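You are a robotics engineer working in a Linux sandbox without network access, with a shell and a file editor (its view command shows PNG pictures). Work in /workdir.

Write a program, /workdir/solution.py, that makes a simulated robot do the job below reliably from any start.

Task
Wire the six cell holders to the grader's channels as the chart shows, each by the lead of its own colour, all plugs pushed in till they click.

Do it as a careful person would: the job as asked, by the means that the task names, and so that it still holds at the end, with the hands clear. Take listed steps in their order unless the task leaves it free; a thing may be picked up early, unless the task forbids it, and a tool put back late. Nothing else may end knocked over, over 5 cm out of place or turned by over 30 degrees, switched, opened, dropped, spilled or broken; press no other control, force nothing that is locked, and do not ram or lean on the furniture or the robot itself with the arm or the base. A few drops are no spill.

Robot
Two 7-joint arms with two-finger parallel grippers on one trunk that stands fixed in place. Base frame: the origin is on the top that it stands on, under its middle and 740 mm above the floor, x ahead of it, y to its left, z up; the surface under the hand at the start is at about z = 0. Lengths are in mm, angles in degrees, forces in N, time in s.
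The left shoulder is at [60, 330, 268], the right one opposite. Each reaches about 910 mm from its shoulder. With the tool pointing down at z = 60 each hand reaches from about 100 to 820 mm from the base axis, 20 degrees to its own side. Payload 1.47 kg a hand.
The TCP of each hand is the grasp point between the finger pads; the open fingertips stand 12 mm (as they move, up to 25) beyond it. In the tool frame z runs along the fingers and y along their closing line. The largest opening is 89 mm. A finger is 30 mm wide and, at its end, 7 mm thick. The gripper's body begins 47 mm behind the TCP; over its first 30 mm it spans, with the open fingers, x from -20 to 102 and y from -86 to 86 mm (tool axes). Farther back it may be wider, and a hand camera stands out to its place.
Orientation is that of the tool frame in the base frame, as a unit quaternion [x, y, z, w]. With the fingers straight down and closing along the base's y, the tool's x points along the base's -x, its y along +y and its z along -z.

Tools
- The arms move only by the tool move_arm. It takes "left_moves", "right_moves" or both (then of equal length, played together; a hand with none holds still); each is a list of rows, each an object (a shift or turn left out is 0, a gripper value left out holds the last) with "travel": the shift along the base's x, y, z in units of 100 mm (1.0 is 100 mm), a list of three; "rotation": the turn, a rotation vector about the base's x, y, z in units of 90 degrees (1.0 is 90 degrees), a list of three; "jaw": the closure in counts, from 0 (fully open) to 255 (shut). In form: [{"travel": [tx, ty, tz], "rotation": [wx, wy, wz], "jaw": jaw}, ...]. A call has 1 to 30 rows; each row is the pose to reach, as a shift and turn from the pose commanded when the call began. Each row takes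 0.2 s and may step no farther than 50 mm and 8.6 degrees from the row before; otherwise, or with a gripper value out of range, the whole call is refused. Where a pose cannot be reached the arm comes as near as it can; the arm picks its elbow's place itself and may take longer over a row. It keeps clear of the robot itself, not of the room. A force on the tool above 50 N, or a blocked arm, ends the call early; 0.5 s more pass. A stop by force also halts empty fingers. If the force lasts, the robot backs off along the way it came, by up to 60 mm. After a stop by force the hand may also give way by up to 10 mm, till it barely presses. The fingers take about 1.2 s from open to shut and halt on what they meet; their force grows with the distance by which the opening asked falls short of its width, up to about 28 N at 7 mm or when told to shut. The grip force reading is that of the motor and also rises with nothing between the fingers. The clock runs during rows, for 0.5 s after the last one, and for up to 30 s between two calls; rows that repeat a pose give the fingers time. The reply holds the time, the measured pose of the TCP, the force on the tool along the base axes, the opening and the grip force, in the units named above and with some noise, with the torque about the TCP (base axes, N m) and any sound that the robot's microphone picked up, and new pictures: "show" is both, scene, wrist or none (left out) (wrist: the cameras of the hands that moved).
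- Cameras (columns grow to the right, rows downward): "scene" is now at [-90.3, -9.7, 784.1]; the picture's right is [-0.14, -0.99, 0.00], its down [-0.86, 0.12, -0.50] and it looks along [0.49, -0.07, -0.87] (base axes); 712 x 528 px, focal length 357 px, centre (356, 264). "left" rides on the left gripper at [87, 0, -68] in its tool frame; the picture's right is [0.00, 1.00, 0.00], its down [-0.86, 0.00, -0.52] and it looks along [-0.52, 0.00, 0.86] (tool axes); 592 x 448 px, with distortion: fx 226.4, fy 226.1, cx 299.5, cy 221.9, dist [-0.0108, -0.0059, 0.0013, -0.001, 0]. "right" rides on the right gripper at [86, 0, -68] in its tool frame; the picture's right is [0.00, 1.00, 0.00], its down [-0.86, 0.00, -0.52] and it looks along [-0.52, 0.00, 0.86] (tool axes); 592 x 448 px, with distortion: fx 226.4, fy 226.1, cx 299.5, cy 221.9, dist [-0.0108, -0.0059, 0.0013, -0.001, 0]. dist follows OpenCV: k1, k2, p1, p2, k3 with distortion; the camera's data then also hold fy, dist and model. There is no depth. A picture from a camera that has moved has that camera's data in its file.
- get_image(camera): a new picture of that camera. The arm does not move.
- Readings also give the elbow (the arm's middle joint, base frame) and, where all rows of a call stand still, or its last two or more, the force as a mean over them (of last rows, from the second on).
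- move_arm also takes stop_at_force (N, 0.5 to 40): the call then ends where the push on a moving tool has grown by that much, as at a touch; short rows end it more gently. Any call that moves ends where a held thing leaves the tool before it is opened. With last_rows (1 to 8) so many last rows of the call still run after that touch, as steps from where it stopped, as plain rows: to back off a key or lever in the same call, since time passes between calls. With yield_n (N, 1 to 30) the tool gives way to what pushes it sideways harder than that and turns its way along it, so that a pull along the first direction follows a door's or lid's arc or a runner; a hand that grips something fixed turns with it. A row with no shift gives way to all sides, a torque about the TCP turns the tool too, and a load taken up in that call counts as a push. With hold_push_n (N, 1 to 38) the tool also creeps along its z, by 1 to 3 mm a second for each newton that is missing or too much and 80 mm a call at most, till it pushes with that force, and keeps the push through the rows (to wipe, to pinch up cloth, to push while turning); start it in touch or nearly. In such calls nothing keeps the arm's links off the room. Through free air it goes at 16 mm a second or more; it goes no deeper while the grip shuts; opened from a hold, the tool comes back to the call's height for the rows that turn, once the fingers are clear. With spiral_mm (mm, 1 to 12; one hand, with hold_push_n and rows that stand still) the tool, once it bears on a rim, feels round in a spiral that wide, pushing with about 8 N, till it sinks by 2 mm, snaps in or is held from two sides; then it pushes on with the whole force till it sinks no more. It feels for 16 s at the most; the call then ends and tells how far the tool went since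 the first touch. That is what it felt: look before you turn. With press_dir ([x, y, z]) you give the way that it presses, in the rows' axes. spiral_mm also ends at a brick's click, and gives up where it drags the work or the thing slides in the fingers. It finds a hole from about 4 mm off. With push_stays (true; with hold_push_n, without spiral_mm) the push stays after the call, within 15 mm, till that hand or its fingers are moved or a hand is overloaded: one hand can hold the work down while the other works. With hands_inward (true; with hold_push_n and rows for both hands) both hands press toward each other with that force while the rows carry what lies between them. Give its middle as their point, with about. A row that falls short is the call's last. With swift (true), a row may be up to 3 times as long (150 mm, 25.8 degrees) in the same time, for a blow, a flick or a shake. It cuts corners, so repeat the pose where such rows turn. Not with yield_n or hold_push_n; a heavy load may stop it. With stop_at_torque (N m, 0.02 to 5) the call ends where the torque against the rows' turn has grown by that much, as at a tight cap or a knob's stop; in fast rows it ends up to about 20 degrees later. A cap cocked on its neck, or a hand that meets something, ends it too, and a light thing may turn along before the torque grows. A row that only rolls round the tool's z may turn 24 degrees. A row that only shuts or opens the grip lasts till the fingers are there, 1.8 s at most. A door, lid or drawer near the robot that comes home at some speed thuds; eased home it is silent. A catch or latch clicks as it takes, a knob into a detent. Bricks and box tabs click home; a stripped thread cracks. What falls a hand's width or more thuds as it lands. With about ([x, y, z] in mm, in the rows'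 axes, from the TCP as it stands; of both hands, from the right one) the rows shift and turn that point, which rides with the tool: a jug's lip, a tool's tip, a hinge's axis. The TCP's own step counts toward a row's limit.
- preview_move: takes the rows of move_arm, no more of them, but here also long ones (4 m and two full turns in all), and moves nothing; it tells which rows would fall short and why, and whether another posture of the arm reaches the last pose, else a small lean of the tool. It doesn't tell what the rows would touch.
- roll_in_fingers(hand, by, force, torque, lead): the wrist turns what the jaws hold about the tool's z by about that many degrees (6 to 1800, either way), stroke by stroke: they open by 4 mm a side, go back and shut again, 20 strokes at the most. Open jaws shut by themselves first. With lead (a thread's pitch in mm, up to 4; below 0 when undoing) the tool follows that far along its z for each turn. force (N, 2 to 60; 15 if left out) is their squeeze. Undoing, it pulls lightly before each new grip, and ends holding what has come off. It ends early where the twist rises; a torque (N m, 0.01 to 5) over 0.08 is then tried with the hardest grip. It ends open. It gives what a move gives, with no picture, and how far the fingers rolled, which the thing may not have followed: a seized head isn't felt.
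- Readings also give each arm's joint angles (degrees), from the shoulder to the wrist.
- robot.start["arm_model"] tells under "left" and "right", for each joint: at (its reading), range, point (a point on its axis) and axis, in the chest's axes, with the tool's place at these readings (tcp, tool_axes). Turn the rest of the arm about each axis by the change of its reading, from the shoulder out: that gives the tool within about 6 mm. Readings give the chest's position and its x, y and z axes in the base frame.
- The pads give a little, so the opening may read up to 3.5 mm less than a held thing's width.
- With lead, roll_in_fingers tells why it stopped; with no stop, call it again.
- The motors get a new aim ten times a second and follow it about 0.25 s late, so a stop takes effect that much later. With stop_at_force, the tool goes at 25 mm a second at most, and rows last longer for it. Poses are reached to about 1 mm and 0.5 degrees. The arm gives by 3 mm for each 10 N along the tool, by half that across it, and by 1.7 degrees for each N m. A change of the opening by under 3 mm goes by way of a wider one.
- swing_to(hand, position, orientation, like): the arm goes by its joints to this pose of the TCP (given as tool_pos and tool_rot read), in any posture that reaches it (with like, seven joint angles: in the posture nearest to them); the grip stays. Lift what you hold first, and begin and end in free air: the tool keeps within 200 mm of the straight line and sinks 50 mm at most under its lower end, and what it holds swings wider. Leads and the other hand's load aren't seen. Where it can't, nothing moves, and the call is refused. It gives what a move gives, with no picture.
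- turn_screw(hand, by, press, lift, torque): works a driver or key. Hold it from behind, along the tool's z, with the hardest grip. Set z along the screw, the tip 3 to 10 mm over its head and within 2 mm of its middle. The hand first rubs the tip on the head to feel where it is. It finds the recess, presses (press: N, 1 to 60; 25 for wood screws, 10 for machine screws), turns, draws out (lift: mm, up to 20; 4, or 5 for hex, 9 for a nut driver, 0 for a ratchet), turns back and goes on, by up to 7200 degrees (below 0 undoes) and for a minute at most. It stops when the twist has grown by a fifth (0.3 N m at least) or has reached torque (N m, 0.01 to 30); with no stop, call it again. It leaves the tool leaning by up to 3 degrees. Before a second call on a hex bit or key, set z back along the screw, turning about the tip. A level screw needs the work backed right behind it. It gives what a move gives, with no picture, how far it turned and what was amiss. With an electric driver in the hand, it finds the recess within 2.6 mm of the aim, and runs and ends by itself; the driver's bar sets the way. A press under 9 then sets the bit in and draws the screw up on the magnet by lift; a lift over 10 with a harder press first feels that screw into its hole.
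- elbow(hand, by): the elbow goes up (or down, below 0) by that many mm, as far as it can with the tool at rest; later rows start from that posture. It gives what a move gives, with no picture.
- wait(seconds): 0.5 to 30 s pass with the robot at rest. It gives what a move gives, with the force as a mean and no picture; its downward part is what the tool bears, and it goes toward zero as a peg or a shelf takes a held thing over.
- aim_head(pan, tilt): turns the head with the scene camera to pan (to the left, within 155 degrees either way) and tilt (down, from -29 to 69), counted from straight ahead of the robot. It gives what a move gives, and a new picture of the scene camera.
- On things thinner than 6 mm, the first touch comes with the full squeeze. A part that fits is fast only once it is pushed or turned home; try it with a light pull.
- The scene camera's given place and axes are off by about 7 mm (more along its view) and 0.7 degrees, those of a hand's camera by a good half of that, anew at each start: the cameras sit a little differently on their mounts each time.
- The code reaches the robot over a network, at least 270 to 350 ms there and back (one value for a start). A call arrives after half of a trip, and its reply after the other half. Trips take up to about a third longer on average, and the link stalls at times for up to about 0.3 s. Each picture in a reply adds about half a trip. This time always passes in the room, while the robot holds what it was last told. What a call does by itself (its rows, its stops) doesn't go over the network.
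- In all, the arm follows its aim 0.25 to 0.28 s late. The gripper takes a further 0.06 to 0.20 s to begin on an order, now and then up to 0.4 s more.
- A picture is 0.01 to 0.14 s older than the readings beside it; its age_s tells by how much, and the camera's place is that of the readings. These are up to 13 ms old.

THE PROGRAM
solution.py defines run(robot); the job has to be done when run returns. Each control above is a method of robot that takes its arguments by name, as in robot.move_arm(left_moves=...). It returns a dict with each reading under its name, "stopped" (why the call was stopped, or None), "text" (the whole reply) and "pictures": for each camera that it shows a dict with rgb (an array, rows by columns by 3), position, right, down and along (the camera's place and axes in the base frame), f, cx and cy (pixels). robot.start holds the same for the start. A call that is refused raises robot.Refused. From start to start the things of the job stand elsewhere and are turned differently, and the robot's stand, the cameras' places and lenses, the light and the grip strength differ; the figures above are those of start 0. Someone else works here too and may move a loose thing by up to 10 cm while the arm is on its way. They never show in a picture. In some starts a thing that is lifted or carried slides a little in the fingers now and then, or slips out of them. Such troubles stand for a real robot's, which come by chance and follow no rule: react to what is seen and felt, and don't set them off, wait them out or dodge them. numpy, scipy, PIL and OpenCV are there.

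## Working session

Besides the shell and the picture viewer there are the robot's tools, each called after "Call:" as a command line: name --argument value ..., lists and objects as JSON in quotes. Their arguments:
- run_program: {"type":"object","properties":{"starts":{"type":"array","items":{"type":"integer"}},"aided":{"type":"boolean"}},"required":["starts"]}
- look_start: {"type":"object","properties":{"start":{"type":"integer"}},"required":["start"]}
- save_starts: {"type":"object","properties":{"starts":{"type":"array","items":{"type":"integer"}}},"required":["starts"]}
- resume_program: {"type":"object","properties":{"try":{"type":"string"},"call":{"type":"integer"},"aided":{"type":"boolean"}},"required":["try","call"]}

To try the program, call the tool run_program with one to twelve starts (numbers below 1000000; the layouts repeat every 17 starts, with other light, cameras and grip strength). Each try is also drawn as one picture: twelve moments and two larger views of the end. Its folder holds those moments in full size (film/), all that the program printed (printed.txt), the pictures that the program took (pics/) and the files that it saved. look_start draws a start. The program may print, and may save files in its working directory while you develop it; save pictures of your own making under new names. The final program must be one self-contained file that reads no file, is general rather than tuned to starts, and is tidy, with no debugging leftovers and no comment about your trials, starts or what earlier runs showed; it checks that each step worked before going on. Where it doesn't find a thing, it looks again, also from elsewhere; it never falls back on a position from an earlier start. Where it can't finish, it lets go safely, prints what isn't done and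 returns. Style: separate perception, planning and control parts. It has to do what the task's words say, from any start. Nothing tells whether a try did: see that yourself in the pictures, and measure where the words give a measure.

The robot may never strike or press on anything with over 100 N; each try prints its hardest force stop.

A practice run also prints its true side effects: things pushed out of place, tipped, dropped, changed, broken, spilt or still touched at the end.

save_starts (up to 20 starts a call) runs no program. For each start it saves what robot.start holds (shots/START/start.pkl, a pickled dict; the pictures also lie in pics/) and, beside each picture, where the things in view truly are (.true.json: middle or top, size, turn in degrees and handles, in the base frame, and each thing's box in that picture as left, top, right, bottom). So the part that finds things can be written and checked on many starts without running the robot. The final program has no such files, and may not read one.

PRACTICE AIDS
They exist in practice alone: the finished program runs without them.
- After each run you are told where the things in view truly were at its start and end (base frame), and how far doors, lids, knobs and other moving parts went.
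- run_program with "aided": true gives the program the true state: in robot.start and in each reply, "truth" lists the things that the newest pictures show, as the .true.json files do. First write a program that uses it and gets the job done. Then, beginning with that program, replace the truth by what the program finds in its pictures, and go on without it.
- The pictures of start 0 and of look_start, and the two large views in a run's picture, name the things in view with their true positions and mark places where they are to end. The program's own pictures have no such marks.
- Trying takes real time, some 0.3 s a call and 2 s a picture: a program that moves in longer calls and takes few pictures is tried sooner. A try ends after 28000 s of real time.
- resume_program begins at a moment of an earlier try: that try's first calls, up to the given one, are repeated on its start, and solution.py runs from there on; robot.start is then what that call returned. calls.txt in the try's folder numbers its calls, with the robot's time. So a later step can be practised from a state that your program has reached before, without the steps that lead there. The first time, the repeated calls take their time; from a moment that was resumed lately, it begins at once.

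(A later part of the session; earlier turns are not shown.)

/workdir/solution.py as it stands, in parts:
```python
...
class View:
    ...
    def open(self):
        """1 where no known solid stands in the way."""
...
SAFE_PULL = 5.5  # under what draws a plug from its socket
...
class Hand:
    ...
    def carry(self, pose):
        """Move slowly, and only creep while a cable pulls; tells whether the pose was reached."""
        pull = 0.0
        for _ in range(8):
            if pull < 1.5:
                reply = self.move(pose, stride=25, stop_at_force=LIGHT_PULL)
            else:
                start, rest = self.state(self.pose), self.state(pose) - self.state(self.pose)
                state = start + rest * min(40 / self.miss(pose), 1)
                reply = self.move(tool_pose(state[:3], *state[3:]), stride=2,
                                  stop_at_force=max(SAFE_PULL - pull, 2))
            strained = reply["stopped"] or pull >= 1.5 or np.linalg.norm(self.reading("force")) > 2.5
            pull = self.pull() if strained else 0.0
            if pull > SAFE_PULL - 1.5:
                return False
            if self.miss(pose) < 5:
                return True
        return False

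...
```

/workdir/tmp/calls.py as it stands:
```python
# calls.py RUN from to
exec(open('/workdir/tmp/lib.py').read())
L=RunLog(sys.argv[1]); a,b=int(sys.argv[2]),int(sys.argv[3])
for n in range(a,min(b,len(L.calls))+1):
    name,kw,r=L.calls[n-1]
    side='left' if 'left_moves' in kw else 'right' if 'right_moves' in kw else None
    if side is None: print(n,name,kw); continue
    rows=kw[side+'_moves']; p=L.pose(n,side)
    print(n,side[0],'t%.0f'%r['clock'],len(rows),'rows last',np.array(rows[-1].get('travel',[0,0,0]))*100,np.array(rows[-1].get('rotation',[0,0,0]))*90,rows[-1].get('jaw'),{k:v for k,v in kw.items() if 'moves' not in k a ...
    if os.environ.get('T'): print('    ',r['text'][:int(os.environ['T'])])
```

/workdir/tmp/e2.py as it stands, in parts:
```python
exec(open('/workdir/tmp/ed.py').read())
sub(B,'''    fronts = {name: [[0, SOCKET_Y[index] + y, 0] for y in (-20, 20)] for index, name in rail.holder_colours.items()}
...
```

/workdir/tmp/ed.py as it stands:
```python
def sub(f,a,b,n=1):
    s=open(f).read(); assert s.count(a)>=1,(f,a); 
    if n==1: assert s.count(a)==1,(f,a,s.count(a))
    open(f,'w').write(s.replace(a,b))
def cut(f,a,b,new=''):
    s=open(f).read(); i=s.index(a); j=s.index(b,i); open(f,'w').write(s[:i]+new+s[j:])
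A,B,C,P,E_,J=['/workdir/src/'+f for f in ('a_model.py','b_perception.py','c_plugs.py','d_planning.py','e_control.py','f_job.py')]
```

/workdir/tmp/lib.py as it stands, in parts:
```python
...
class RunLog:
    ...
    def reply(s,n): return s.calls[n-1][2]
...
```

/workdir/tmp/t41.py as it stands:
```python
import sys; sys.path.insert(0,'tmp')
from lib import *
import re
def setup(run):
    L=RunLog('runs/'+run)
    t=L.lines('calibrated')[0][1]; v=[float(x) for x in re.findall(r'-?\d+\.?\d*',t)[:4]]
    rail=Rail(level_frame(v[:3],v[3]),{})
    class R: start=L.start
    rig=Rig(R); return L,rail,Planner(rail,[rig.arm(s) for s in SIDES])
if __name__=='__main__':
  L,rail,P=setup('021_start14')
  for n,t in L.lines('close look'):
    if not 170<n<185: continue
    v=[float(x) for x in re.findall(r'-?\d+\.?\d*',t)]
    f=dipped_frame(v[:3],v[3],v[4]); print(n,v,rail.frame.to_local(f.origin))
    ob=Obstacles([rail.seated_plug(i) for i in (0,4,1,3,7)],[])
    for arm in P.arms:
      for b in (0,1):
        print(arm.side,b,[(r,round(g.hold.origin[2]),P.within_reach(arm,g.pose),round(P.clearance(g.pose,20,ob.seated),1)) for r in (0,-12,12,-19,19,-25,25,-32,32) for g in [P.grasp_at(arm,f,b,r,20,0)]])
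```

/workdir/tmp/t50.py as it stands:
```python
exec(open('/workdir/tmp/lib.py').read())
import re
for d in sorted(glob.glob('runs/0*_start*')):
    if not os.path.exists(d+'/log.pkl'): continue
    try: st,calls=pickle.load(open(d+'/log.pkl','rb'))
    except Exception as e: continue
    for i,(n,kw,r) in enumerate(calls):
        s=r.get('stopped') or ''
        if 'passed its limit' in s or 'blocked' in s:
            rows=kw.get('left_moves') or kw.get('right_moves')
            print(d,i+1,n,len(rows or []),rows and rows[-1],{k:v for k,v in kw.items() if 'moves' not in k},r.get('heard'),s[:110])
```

```bash
cd /workdir; awk -F'[][]' '$2>=273 && $2<=356' runs/026_start80/log.txt | cut -c1-230; python tmp/calls.py 026_start80 284 325 | cut -c1-230
```

```text
[273] plugs [('yellow', 219.0, -31.0, 63, 1.0), ('yellow', 279.0, -80.0, -117, 0.8)]
[273] ranks {'yellow': 0.0}
[273] task Pick yellow [219.2 -30.9   6.2] 63.0 left [63. -0.  0.] 5 True cost -241.12 
[276] close look [218.9 -31.   10. ] 66.0 dip 10.0 0.96 -0.01
[276] grasp [ 66. -10.   0.] opening 20.0 z 30.69 sweep 0.0 hindrance 4.78 direct True
[280] down [-0.7  0.1 -0.8] [-1.6, 0.1, 2.2]
[281] gripped 13.9 [1.2 0.7 0.8] [-5.8 -0.2 20.7]
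[283] STOPPED stopped in row 1 (left hand): the force on the tool changed by as much as was asked; the commanded pose now lies on the row's line, as far along as the tool got
[284] pull [0.31, -0.12, 0.09]
[285] STOPPED stopped in row 1 (left hand): the force on the tool changed by as much as was asked; the commanded pose now lies on the row's line, as far along as the tool got
[286] pull [-0.09, -0.12, -0.02]
[287] STOPPED stopped in row 1 (left hand): the force on the tool changed by as much as was asked; the commanded pose now lies on the row's line, as far along as the tool got
[288] pull [0.21, -0.04, 0.06]
[289] STOPPED stopped in row 1 (left hand): the force on the tool changed by as much as was asked; the commanded pose now lies on the row's line, as far along as the tool got
[290] pull [0.19, -0.13, -0.1]
[292] STOPPED stopped in row 2 (left hand): the force on the tool changed by as much as was asked; the commanded pose now lies on the row's line, as far along as the tool got
[293] pull [-0.06, -0.03, 0.16]
[294] STOPPED stopped in row 4 (left hand): the force on the tool changed by as much as was asked; the commanded pose now lies on the row's line, as far along as the tool got
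[295] pull [-0.62, 0.11, 0.09]
[297] edges [44. 47. 14. 27. 15.]
[297] held 13.6 (-6.0, -8.0) [-5.8 -0.  20.7]
[298] STOPPED stopped in row 1 (left hand): the force on the tool changed by as much as was asked; the commanded pose now lies on the row's line, as far along as the tool got
[299] pull [0.15, 0.04, 0.41]
[300] STOPPED stopped in row 3 (left hand): the force on the tool passed its limit at 50 N (the readings are from after the stop); the commanded pose is now the measured one
[301] pull [-0.02, 0.24, -0.05]
[305] pushed [2.8 2.  0.3] ['thud'] 15.3
[309] edges [27. 29. 43. 36. 25.]
[309] held 15.3 (1.5, 15.0) [-5.8  0.  26.7]
[315] pushed [5.6 7.1 2.8] ['thud'] 15.3
[316] lay aside [ 314.5 -140.9   31.4]
[324] plugs [('yellow', 305.0, -89.0, -129, 0.7)]
[324] ranks {'yellow': 0.0}
[325] plugs [('yellow', 403.0, -32.0, 63, 0.9), ('yellow', 312.0, -92.0, 156, 0.8)]
[325] ranks {'yellow': 0.0}
[325] task Pick yellow [311.8 -92.2   6.2] 156.0 right [-24.  -0.   0.] 9 True cost -97.61 
[329] close look [309.6 -86.9   9.2] -171.0 dip -0.0 0.92 -0.22
[329] grasp [ 9. -0.  0.] opening 20.0 z 31.63 sweep 60.0 hindrance 2.61 direct True
[332] down [-0.3  0.   0.3] [0.3, 1.2, 0.2]
[333] slid [-0.2 -0.   0.1] [-2.0, -0.6, 0.7]
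[334] gripped 13.5 [ 0.1 -0.   0.1] [ 6.6  0.  22.3]
[337] STOPPED stopped in row 6 (right hand): the force on the tool changed by as much as was asked; the commanded pose now lies on the row's line, as far along as the tool got
[338] pull [0.04, 2.77, -1.12]
[339] STOPPED stopped in row 2 (right hand): the force on the tool changed by as much as was asked; the commanded pose now lies on the row's line, as far along as the tool got
[340] pull [-0.72, 2.77, -1.21]
[341] STOPPED stopped in row 4 (right hand): the force on the tool changed by as much as was asked; the commanded pose now lies on the row's line, as far along as the tool got
[342] pull [-0.53, 2.52, -1.39]
[343] STOPPED stopped in row 4 (right hand): the force on the tool changed by as much as was asked; the commanded pose now lies on the row's line, as far along as the tool got
[344] pull [-0.3, 2.5, -1.24]
[345] STOPPED stopped in row 3 (right hand): the force on the tool changed by as much as was asked; the commanded pose now lies on the row's line, as far along as the tool got
[346] pull [-0.18, 2.93, -1.64]
[347] STOPPED stopped in row 4 (right hand): the force on the tool changed by as much as was asked; the commanded pose now lies on the row's line, as far along as the tool got
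[348] pull [0.1, -0.22, -0.01]
[349] SETBACK the plug slipped out
[353] plugs [('yellow', 360.0, -118.0, -30, 0.6)]
[353] ranks {'yellow': 0.0}
[355] plugs [('yellow', 413.0, -20.0, 54, 0.6), ('yellow', 359.0, -118.0, -45, 0.6)]
[355] ranks {'yellow': 0.0}
[355] task Draw yellow [295.8 -96.3   1.5] -32.0 left [-32.  -0.   0.] 156.0 None cost 165.36 
284 l t905 4 rows last [0 0 0] [0 0 0] None {} -> [218.7 -32.6  35.5] [ 66.1 -10.   -0.1] w 13.9 F [2.3, -1.7, 0.2]   
285 l t906 3 rows last [-0.8  0.4 64.6] [ 0. -0.  0.] None {'stop_at_force': 3.5} -> [218.7 -32.7  35.4] [ 66.1 -10.   -0.1] w 13.9 F [-4.9, 2.2, 2.1]  stopped in row 1 (left hand): the force on the tool changed  
286 l t908 4 rows last [0 0 0] [0 0 0] None {} -> [218.6 -32.7  35.4] [ 66.1 -10.   -0.1] w 13.9 F [-2.8, 1.6, -0.3]   
287 l t909 3 rows last [-0.7  0.4 64.6] [ 0. -0.  0.] None {'stop_at_force': 3.5} -> [218.9 -32.8  39.9] [ 66.1 -10.2  -0.2] w 13.5 F [0.8, 0.0, 0.8]  stopped in row 1 (left hand): the force on the tool changed  
288 l t911 4 rows last [0 0 0] [0 0 0] None {} -> [218.8 -32.5  39.7] [ 66.1 -10.1  -0.1] w 13.5 F [-0.1, -0.4, 1.0]   
289 l t912 3 rows last [-0.9  0.4 60.2] [ 0.2  0.1 -0. ] None {'stop_at_force': 3.5} -> [218.7 -32.5  39.7] [ 66.3 -10.1  -0.1] w 14.0 F [-3.3, 1.0, -0.4]  stopped in row 1 (left hand): the force on the tool changed  
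290 l t914 4 rows last [0 0 0] [0 0 0] None {} -> [218.9 -32.6  39.7] [ 66.1 -10.1  -0.1] w 14.0 F [-0.2, -0.3, 1.0]   
291 l t917 3 rows last [-0.8  0.2 60.3] [ 0.1  0.  -0.2] None {'stop_at_force': 3.5} -> [217.  -33.8 101.1] [ 66.1 -10.2  -0.2] w 14.0 F [0.2, -0.4, 0.1]   
292 l t919 11 rows last [121.   -0.8  -0.3] [  5.9  -8.9 -65.9] None {'stop_at_force': 3.5} -> [225.7 -34.4 100. ] [60.3 -9.2 -0.3] w 14.0 F [-0.4, -0.3, 0.2]  stopped in row 2 (left hand): the force on the tool changed  
293 l t920 4 rows last [0 0 0] [0 0 0] None {} -> [226.  -34.8 100. ] [59.9 -8.8 -0.1] w 14.0 F [-0.8, -1.1, 0.5]   
294 l t923 10 rows last [113.    0.9   0. ] [  5.   -8.1 -60. ] None {'stop_at_force': 3.5} -> [255.3 -33.3  99.7] [44.7 -6.9 -0.1] w 14.0 F [9.1, -11.0, -0.7]  stopped in row 4 (left hand): the force on the tool changed  
295 l t924 4 rows last [0 0 0] [0 0 0] None {} -> [254.8 -33.2  99.5] [44.7 -6.9 -0.1] w 14.0 F [0.0, 0.6, 0.7]   
296 l t928 8 rows last [83.6 -0.3  0.4] [  2.8  -6.5 -44.7] None {'stop_at_force': 3.5} -> [338.5 -34.  100.2] [ 0.3 -0.3  0. ] w 13.6 F [0.5, 0.8, -0.1]   
297 l t930 1 rows last [0 0 0] [0 0 0] None {'show': 'wrist'} -> [338.5 -34.2 100.4] [ 0.3 -0.3  0. ] w 13.6 F [-0.5, 0.0, 0.3]   
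298 l t931 3 rows last [72.2  0.3 -0.2] [-0.   1.8 -0.2] None {'stop_at_force': 3.5} -> [344.1 -33.9 100.9] [ 0.3 -0.3  0. ] w 13.6 F [0.2, -0.4, -0.7]  stopped in row 1 (left hand): the force on the tool changed  
299 l t933 4 rows last [0 0 0] [0 0 0] None {} -> [344.1 -34.  100. ] [ 0.3 -0.3  0. ] w 13.6 F [-0.5, 0.4, 0.2]   
300 l t935 3 rows last [66.7  0.4 -0.6] [-0.   1.7 -0.3] None {'stop_at_force': 3.5} -> [382.8 -33.4  98.6] [ 0.3 -1.   0. ] w 23.3 F [-0.2, -0.2, 0.6]  stopped in row 3 (left hand): the force on the tool passed i 
301 l t937 4 rows last [0 0 0] [0 0 0] None {} -> [382.9 -33.2  99.5] [ 0.3 -1.   0. ] w 15.3 F [-0.8, -0.4, -0.4]   
302 l t939 2 rows last [28.  -0.2  1.1] [-0.   1.  -0.3] None {'stop_at_force': 3.5} -> [410.9 -34.4  99.5] [-0.1 -2.1  0.2] w 15.3 F [0.1, -0.4, 0.0]   
303 l t941 2 rows last [ -0.    0.3 -39.7] [-0.1 -0.   0. ] None {'stop_at_force': 3.5} -> [411.2 -33.6  60.2] [-0.1 -2.1  0.2] w 15.3 F [1.2, -0.8, -1.1]   
304 l t960 15 rows last [0 0 0] [0 0 0] None {'hold_push_n': 20.0, 'spiral_mm': 4} -> [428.3 -34.   60.6] [-0.4 -1.9 -1. ] w 15.3 F [-10.3, -1.7, 3.8]   
305 l t961 1 rows last [-4.1 -0.  -0. ] [0 0 0] None {} -> [428.6 -31.5  60.4] [-0.3 -1.8 -0.2] w 15.3 F [-2.8, -1.2, 0.8]   
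306 l t963 5 rows last [-20.  -0.   0.] [0. 0. 0.] None {} -> [408.6 -31.1  60. ] [-0.3 -1.8 -0.2] w 15.3 F [-0.1, 0.3, -1.4]   
307 l t965 2 rows last [-0.   0.3 39.7] [0. 0. 0.] None {'stop_at_force': 3.5} -> [409.3 -30.4  99.4] [-0.3 -1.8 -0.2] w 15.3 F [0.5, -0.3, -0.2]   
308 l t969 3 rows last [-70.1  -2.7   0.2] [ 0.2 -1.8  0.4] None {'stop_at_force': 3.5} -> [337.9 -31.5 100.2] [ 0.2 -0.1 -0.1] w 15.3 F [-0.3, 0.8, 0.1]   
309 l t970 1 rows last [0 0 0] [0 0 0] None {'show': 'wrist'} -> [338.3 -31.2 100.1] [ 0.3 -0.1 -0.1] w 15.3 F [-0.4, 0.0, 0.6]   
310 l t974 3 rows last [66.7 -1.1 -0.1] [  0.1 -11.1  -0.1] None {'stop_at_force': 3.5} -> [405.6 -33.8  99.8] [ 0.2 11.1 -0. ] w 15.3 F [0.9, 0.0, -0.7]   
311 l t976 2 rows last [ -0.1   0.1 -38.9] [ 0.   0.  -0.1] None {'stop_at_force': 3.5} -> [406.9 -34.6  60.9] [ 0.2 11.1 -0. ] w 15.3 F [-0.5, -0.2, 0.0]   
312 l t977 1 rows last [-0.5  0.3  0. ] [ 0.   0.  -0.1] None {} -> [405.8 -34.6  61.6] [ 0.2 11.1 -0. ] w 15.3 F [-0.3, 0.6, -0.4]   
313 l t978 1 rows last [-0.2  0.3 -0.2] [ 0.   0.  -0.1] None {} -> [405.8 -34.5  61.6] [ 0.2 11.1 -0. ] w 15.3 F [0.0, -0.8, 0.1]   
314 l t997 15 rows last [0 0 0] [0 0 0] None {'hold_push_n': 20.0, 'spiral_mm': 7} -> [425.9 -26.6  61.9] [-1.2 10.2  3.9] w 15.3 F [-6.5, -1.8, -4.5]   
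315 l t998 1 rows last [-2.6 -0.  -0. ] [0 0 0] None {} -> [425.7 -26.4  63.9] [-0.9 10.4  3.9] w 15.3 F [-4.7, -0.7, -2.3]   
316 l t999 4 rows last [-20.  -0.   0.] [0. 0. 0.] None {} -> [408.9 -25.9  65.2] [-0.8 10.9  3.6] w 15.3 F [-1.9, 0.7, -0.3]   
317 l t1002 2 rows last [ 2.2  0.4 35.7] [-0.2 -0.3  0.1] None {'stop_at_force': 3.5} -> [410.4 -24.8 100.2] [-0.8 10.9  3.6] w 15.3 F [0.0, 0.2, -0.5]   
318 l t1011 16 rows last [ -94.8 -160.4   -0.1] [-11.4   5.8  90.2] None {'stop_at_force': 3.5} -> [ 315.9 -185.7  100.9] [90.2  0.1  0.2] w 15.3 F [-0.5, 0.0, 0.4]   
319 l t1012 1 rows last [ -0.4  -0.1 -23.9] [-0.  -0.1 -0. ] None {'stop_at_force': 3.5} -> [ 316.1 -186.1   77.6] [90.2  0.1  0.2] w 15.3 F [-0.1, 0.2, 0.4]   
320 l t1016 3 rows last [ -0.5  45.1 -31.4] [-0.  -0.1 -0. ] None {'stop_at_force': 3.5} -> [ 315.7 -141.2   47.3] [90.2  0.1 -0.2] w 15.3 F [-0.2, 0.3, 0.4]   
321 l t1017 3 rows last [  0.8  -0.2 -13.6] [ 0.1 -0.2  0.1] None {'stop_at_force': 4} -> [ 316.9 -141.3   33.7] [90.2  0.1 -0.2] w 15.3 F [0.3, 0.1, -0.9]   
322 l t1018 1 rows last [0 0 0] [0 0 0] 188 {} -> [ 316.7 -141.4   32.5] [90.2  0.1 -0.2] w 23.2 F [-0.5, 0.4, -0.4]   
323 l t1023 4 rows last [ 0.4 -0.1 97.3] [0. 0. 0.] None {'stop_at_force': 3.5} -> [ 315.9 -141.   131. ] [90.2  0.1 -0.2] w 23.2 F [-0.3, 0.2, -0.4]   
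324 l t1027 15 rows last [  1.1  85.6 121.6] [ -5.4   5.7 -90.1] 0 {'show': 'wrist'} -> [317.3 -56.1 251.3] [ 0.1 -6.7 -0.3] w 88.5 F [0.6, -0.5, 0.3]   
325 l t1030 8 rows last [  0.1 295.8 -29.8] [ 0.1  0.1 -0. ] 0 {'show': 'wrist'} -> [316.1 239.5 221.6] [ 0. -7.  0.] w 88.5 F [-0.5, 0.2, 0.1]   
```

```bash
cd /workdir; grep -h -E "pressed|calibrated|agreeing|snap " runs/026*/log.txt | cut -c1-200 | grep -v "calibrated" | head -70; cat tmp/seq.py | head -30
```

```text
[4] snap 0.21
[17] agreeing {('left', True): 15, ('left', False): 25, ('right', True): 14, ('right', False): 25}
[4] snap 0.27
[17] agreeing {('left', True): 14, ('left', False): 26, ('right', True): 17, ('right', False): 24}
[4] snap 0.27
[17] agreeing {('left', True): 16, ('left', False): 26, ('right', True): 15, ('right', False): 24}
[4] snap 0.24
[17] agreeing {('left', True): 15, ('left', False): 27, ('right', True): 16, ('right', False): 25}
[430] pressed 0 0.0 12.7 [ 0.9 -0.3 -0.4] ['thud']
[441] pressed 1 0.0 12.9 [ 1.5 -0.3 -0.2] ['thud']
[451] pressed 2 0.0 13.1 [ 1.5  0.1 -0.5] ['thud']
[460] pressed 3 0.0 12.9 [ 1.  -0.   0.5] ['thud']
[471] pressed 4 0.0 13.1 [ 1.1 -0.2 -0.5] ['thud']
[484] pressed 6 0.0 13.3 [ 1.   0.1 -0.5] ['thud']
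[495] pressed 7 0.0 13.6 [ 1.4  0.2 -0.9] ['thud']
[506] pressed 8 0.0 13.3 [ 0.5  0.1 -0.2] ['thud']
[518] pressed 10 0.0 12.9 [ 0.7  0.1 -1.4] ['thud']
[528] pressed 11 0.0 12.9 [ 1.3 -0.1 -1.9] ['thud']
[5] snap 0.29
[18] agreeing {('left', True): 16, ('left', False): 24, ('right', True): 14, ('right', False): 24}
[4] snap 0.27
[17] agreeing {('left', True): 15, ('left', False): 27, ('right', True): 14, ('right', False): 27}
[4] snap 0.27
[17] agreeing {('left', True): 17, ('left', False): 26, ('right', True): 17, ('right', False): 24}
[4] snap 0.28
[17] agreeing {('left', True): 13, ('left', False): 26, ('right', True): 14, ('right', False): 27}
[4] snap 0.28
[17] agreeing {('left', True): 15, ('left', False): 24, ('right', True): 15, ('right', False): 25}
[510] pressed 1 0.0 13.2 [-0.3 -0.3 -0.1] []
[523] pressed 3 0.0 12.7 [ 0.5 -0.3 -0.6] []
[532] pressed 4 0.0 13.5 [ 0.6 -0.   0. ] []
[541] pressed 5 0.0 12.7 [ 1.1 -0.1  0.8] []
[552] pressed 7 0.0 12.9 [ 0.5 -0.4 -1.2] []
[564] pressed 8 0.0 12.6 [ 0.6  0.  -0.1] []
[574] pressed 9 0.0 12.9 [ 1.1  0.2 -0.8] []
[583] pressed 10 0.0 12.8 [ 0.9  0.2 -0.2] []
[594] pressed 11 0.0 12.9 [ 1.1  0.2 -0.4] []
[4] snap 0.28
[17] agreeing {('left', True): 15, ('left', False): 24, ('right', True): 14, ('right', False): 27}
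[427] pressed 3 0.0 13.0 [ 3.5 -0.4 -1.8] []
[438] pressed 7 0.0 13.1 [ 0.5 -0.7  0. ] []
[450] pressed 10 0.0 12.8 [ 0.1 -0.8 -0.9] []
[5] snap 0.28
[18] agreeing {('left', True): 17, ('left', False): 27, ('right', True): 15, ('right', False): 25}
[4] snap 0.25
[17] agreeing {('left', True): 8, ('left', False): 24, ('right', True): 13, ('right', False): 24}
# seq.py out cols run[:from:to] ... : all overviews (flattened, top-down), with the task's target
exec(open('/workdir/tmp/lib.py').read())
import re
ims=[]; st=float(os.environ.get('ST',1.7))
for a in sys.argv[3:]:
    d,lo,hi=(a.split(':')+['0','9999'])[:3] if ':' in a else (a,0,9999); L=RunLog('runs/'+d); L.calib()
    for n,t in L.lines('plugs'):
        if not int(lo)<=n<=int(hi): continue
        side,v=L.view(n,False); o=L.rail.frame.origin
        org=np.array([o[0]+40,o[1]+400,4]); grid=plane_grid(org,[0,-1,0],[-1,0,0],(800,400),st)
        im=v.sample(cv2.resize(v.rgb,None,fx=1,fy=1),grid).copy()
        px=lambda p:(int((org[1]-p[1])/st),int((org[0]-p[0])/st))
        txt=''
        for m,tt in L.lines('task'):
            if m==n:
                p=np.array(re.search(r'\[(.*?)\]',tt)[1].split(),float); cv2.circle(im,px(p),int(20/st),(0,255,255),1,cv2.LINE_AA); txt=tt[5]+' '+tt.split()[2]+(' HAUL' if 'HAUL' in tt else '')
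        cv2.putText(im,'%s:%d %s'%(d[4:],n,txt),(4,im.shape[0]-6),0,0.5,(0,0,0),2); ims.append(im)
tile(ims,int(sys.argv[2]),sys.argv[1])
```

```bash
cd /workdir; for r in 020 021 022 023 024 025 026; do python tmp/rounds.py $r -a 2>/dev/null | awk '/^==/{n=$2} /\* pull[01]( |$)/{print n, $0}' | cut -c1-330; done; echo; python tmp/t50.py $(ls runs | grep -E '^02[0-6]') 2>&1 | tail -30 | cut -c1-250
```

```text
020_start4   109 D red(314,-88,-108) l>68 @114 h0 g3.1 * pull1 * pull3 !!the lead is caught *
020_start6   74 P red(348,-57,-84) l>0 @78 b0.71/0.64 sw60 g13.3 * pull1 * pull1 * pull1 * pull3 !!the lead is caught
023_start2   137 D pur(286,-298,117) r>148 @141 h0 g3.8 * pull1 *
023_start4   145 P red(260,-149,-99) r>4 @148 sw5 h7 slid[-2,-1,0] g13.6 haul [245.4 -14.8 549.4] * pull1 * pull1 * pull1 * pull0 * pull1 !!the plug slipped out
023_start15   290 D red(350,64,-22) l>148 @294 h0 g3.1 * pull1 * pull3 * pull4 * pull4 !!the lead is caught
023_start15   622 D red(304,26,38) l>156 @625 h0 g2.8 * pull1 * END [1, 2, 3, 4, 5, 6, 7, 8, 9, 10, 11] failed 10
025_start51   275 P pur(233,-62,162) l>8 @279 h4 g15.0 haul [234.2 64.9 552.6] * pull3 * pull0 (-3.75,-2.0) OK swing
025_start65   266 P yel(305,28,66) l>5 @269 g12.8 haul [205.3 136.2 551.3] * pull0 (-2.5,-5.0) OK
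025_start72   855 P whi(280,-247,54) r>1 @858 z16 sw25 slid[0,0,0] g13.2 * pull1 * pull3 * pull4 * !!the lead is caught
025_start72   916 P whi(262,-219,-33) l>1 @920 z10 sw20 h12 down[0,0,-2] slid[0,0,0] g13.7 * pull0 * pull1 * pull0 * pull1 * pull0 * pull1 pull2 !!the plug slipped out
026_start76   325 P blu(430,-77,0) r>6 down[-2,-1,0] g12.8 <pop> note unplugged 0.76 ['pop'] haul [194.3 5.2 552. ] * pull0 (-2.75,-4.0) OK
026_start80   273 P yel(219,-31,63) l>5 @276 dip10 z10 h5 g13.9 * pull0 * pull0 * pull0 * pull0 * pull0 * pull1 (-6.0,-8.0) * pull0 <<stopped in row 3 (left hand): the force on the tool passed its limit at 50 N (the >> pull0 NOCLICK [2.8 2. 0.3] (1.5,15.0) NOCLICK [5.6 7.1 2.8] lay aside [314.5 -140.9 31.4]
026_start80   325 P yel(312,-92,156) r>9 @329 z9 sw60 h3 slid[0,0,0] g13.5 * pull3 * pull3 * pull3 * pull3 * pull3 * pull0 !!the plug slipped out

runs/015_start1 306 move_arm 16 {'travel': [0.4256837141434076, 0.874655172413793, 0.6845391145455634], 'rotation': [0.03038045405980831, -0.03599378245635588, 1.1207060863202392], 'jaw': 0} {'show': 'none'} None stopped in row 16 (right hand): the a
runs/016_start7 154 move_arm 15 {'travel': [0.98591361823271, -0.015535714285714448, 0.5255583686364764], 'rotation': [-0.032723843950273945, -0.03312714561100133, -1.0996650374527177], 'jaw': 0} {'show': 'none'} None stopped in row 5 (left hand): th
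runs/016_start7 162 move_arm 15 {'travel': [0.9130564753755673, 0.025178571428571387, 0.4784155114936192], 'rotation': [-0.036267310989799226, -0.032674819333248915, -1.0956016927843157], 'jaw': 0} {'show': 'none'} None stopped in row 5 (left hand): 
runs/016_start9 116 move_arm 2 {'travel': [0.0, 0.0, -0.13580491639579875], 'rotation': [0.0, 0.0, 1.4565768668860909e-16]} {'show': 'none', 'stop_at_force': 4} None stopped in row 2 (right hand): the force on the tool passed its limit at 50 N (the r
runs/020_start8 261 move_arm 4 {'travel': [-0.006805260588786837, 0.009011831202871008, -0.16550714560028182], 'rotation': [-0.00014451491041187674, -0.0038183187811213137, -0.0023036397936992076]} {'show': 'none', 'stop_at_force': 5} None stopped in
runs/023_start15 342 move_arm 1 {'jaw': 255} {} pop, thud stopped in row 1 (left hand): the force on the tool passed its limit at 136 N (the readings are from after the
runs/024_start38 542 move_arm 2 {'travel': [-0.038209999999999696, 0.008399999999999963, -0.1592], 'rotation': [-0.0033911796170874543, 0.0069376921235599276, 0.0077508070214463215]} {'show': 'none'} None stopped in row 2 (right hand): the force on t
runs/025_start52 187 move_arm 7 {'travel': [0.0441933344433221, -0.005774762814701546, -0.1541050800946132], 'rotation': [-7.794665815713222e-05, -0.000161013208621014, -9.523081698666232e-05]} {'show': 'none', 'stop_at_force': 6} None stopped in row
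runs/026_start80 300 move_arm 3 {'travel': [0.6670754205541374, 0.003787090045856871, -0.006300000000000096], 'rotation': [-7.122184727351029e-05, 0.01840243839902958, -0.0035039873102397003]} {'show': 'none', 'stop_at_force': 3.5} None stopped in ro
```

```bash
cd /workdir; python tmp/look.py tmp/a.png 026_start80:274,276,297,309 && echo ok
```

```text
ok
```

View /workdir/tmp/a.png

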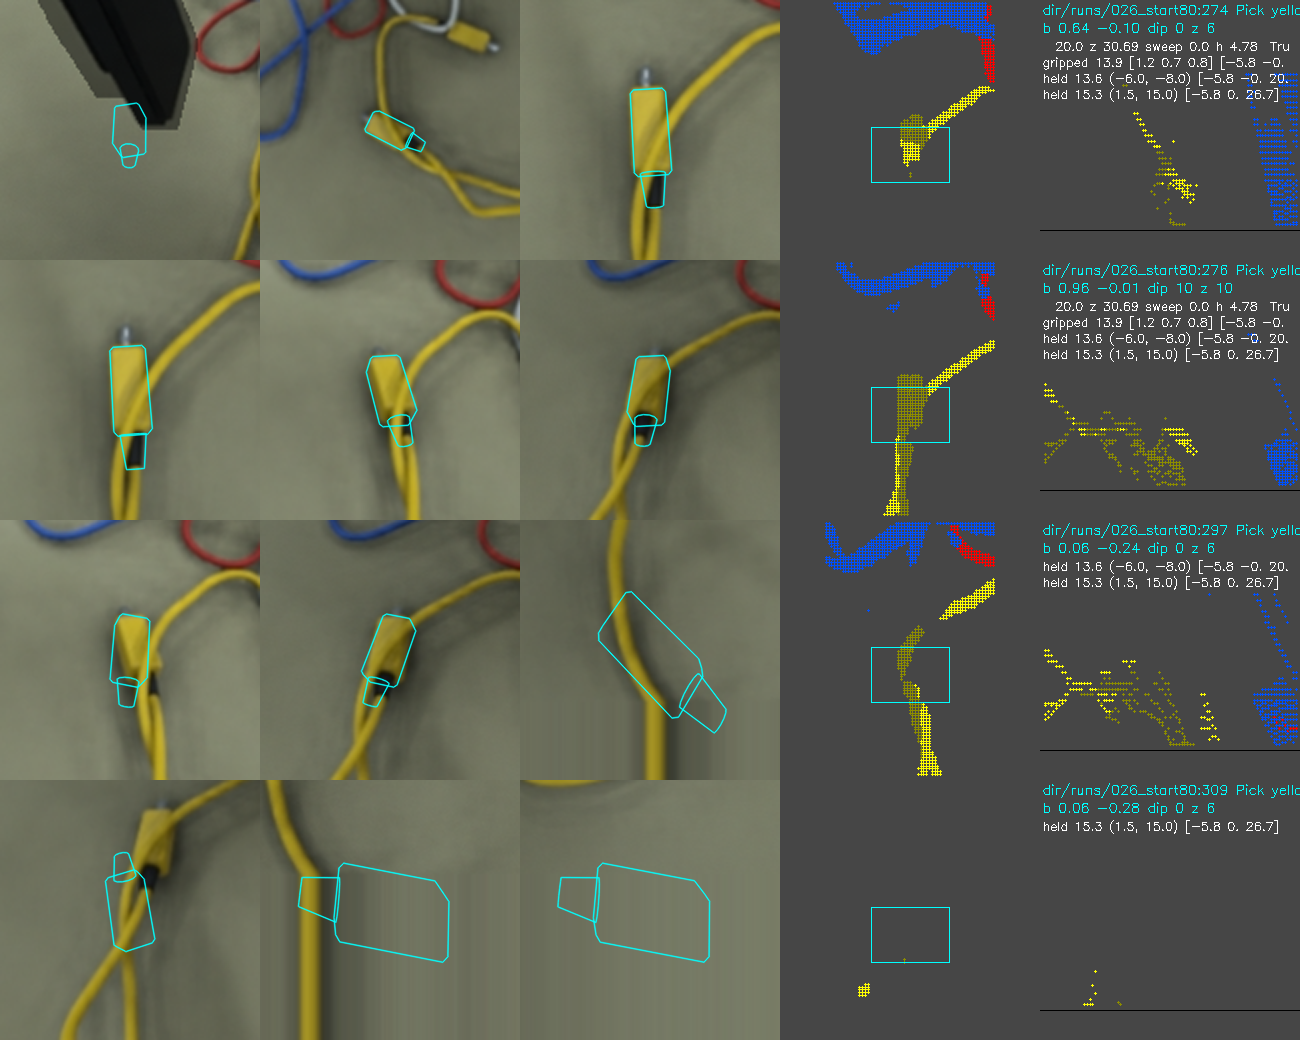

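```bash
cd /workdir; cat > tmp/e3.py <<'E'
exec(open('/workdir/tmp/ed.py').read())
sub(E_,'''        """Move slowly, and only creep while a cable pulls; tells whether the pose was reached."""
        pull = 0.0
''','''        """Move slowly, and only creep while a cable pulls; tells whether the pose was reached.

        Repeated jolts that leave no pull tell of an unsteady hold, and end the move as well.
        """
        pull, jolts = 0.0, 0
''')
sub(E_,'''            if pull > SAFE_PULL - 1.5:
                return False
''','''            jolts += bool(reply["stopped"]) and pull < 1.5
            if pull > SAFE_PULL - 1.5 or jolts > 2:
                return False
''')
E
python tmp/e3.py; rm -rf tmp/src_v11; cp -r src tmp/src_v11; python dev/final.py solution.py; python -c "
import importlib.util,sys
s=importlib.util.spec_from_file_location('sol','/workdir/solution.py'); m=importlib.util.module_from_spec(s); sys.modules['sol']=m; s.loader.exec_module(m); print(m.run)"; grep -n -E "except|print\(" solution.py; grep -n "#" solution.py | grep -v -E "# =====|# ----" | cut -c1-150; time python tmp/dry.py 1 2>&1 | tail -4
```

```text
2101 lines
<function run at 0x7f564d390ea0>
1685:        """The seated plugs and the loose ones, except the one that lies where this plug does."""
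1718:            except Setback as reason:
1842:        except Snag:
1845:        except Setback:
1939:        except Snag:
2061:        except Setback:
2095:        print("All six leads are plugged in as the chart shows.")
2096:    except (GiveUp, Setback, robot.Refused) as reason:
2097:        print(f"Not done: {job.left_to_do()} ({reason}).")
2100:    except (Setback, robot.Refused) as reason:
2101:        print(f"The arm is not parked ({reason}).")
20:# The things and the hands
25:# The colour of each lead as a multiple of the bench top's (red, green, blue).
36:# The rail's frame: origin in the middle of its row of sockets, x into them, y left, z up.
42:    ((0, -138, -36), (105, 138, 45)),  # grader
43:    ((-1, -348, -36), (102, 348, 21)),  # holders
44:    ((-3, -382, -36), (110, 382, -30)),  # base plate
45:    ((110, -200, -36), (260, 200, 60)),  # the chart's stand
46:    ((145, -200, 60), (260, 200, 320)),  # chart
80:# A plug's frame: origin in the middle of its square body, x toward the pin.
178:ARM_FOOT = ((-60, -60, -280), (60, 60, 60))  # about its shoulder
183:# Perception
485:LARGEST_PATCH = 3500.0  # of one colour that may be plugs, in square mm
487:# Edges that cross a held plug's picture: a point of each in the plug's frame, and the way along
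488:# the plug in which the picture gets brighter there.
522:    WEIGHTS = np.float32([1, 1, 2, 1])  # of the top, the sides, the boot and the tail
841:# Planning
847:REACH = 700.0  # of the wrist from the shoulder
848:HIGH_REACH = 670.0  # the same, high above the shoulder
849:NEAREST = 185.0  # of the TCP to the axis of its arm's foot
852:WRIST_TURN = (16.0, 318.0)  # of the hand from the line of its arm, outward
859:LOW_TIPS, HIGH_TIPS = 1.8, 4.4  # above the bench; the high ones clear a cable that lies on it
860:CLOSE_VIEWS = (((15, 0, 190), -8), ((-65, 55, 190), 0), ((-65, -55, 190), 0))  # camera, pitch
865:DEEPEST_HOLD = 27.0  # of the plug's axis beyond the TCP
866:HANGING_TAIL = np.array([-50.0, 0.0, 0.0])  # where the cable of a lifted plug hangs, in its frame
867:OPEN_BENCH = 170.0  # so far from the sockets, cables can be lifted clear of the seated plugs
1041:    haul: bool = False  # on the way, pull the whole lead out and lay its other plug in the open
1347:# Control
1351:SAFE_PULL = 5.5  # under what draws a plug from its socket
1352:ARM_GIVE = 0.4  # at the fingertips, for each newton across them
1406:        self.lag = np.zeros(6)  # of the measured state behind the commanded one
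1600:# The job
1603:PLUG_WIDTHS = (11.0, 19.2)  # up to the diagonal, as a twisted cable may stand it on an edge
1605:STEP_COST = 260.0  # of one more step, in the planner's costs
1607:LONGEST_DRAW = 200  # that the rest of a lead allows once its other end is seated
1609:SNUG_GAP, WIDEST_GAP = 1.2, 2.5  # of a seated plug: left as it is, and at most still on its catch
1620:        self.wanted = {}  # the lead's colour for each socket
1622:        self.doubted = set()  # seated, but perhaps pulled out a little since
1624:        self.failed = []  # plugs and pieces of cable that could not be taken, and by which sides
1626:        self.draws = dict.fromkeys(COLOURS, 0)  # since a plug of that lead last went in
1628:        self.hold = None  # the frame of the held plug in the tool frame
12
All six leads are plugged in as the chart shows.
444 calls
real	0m35.271s
user	0m34.634s
sys	0m0.558s
```

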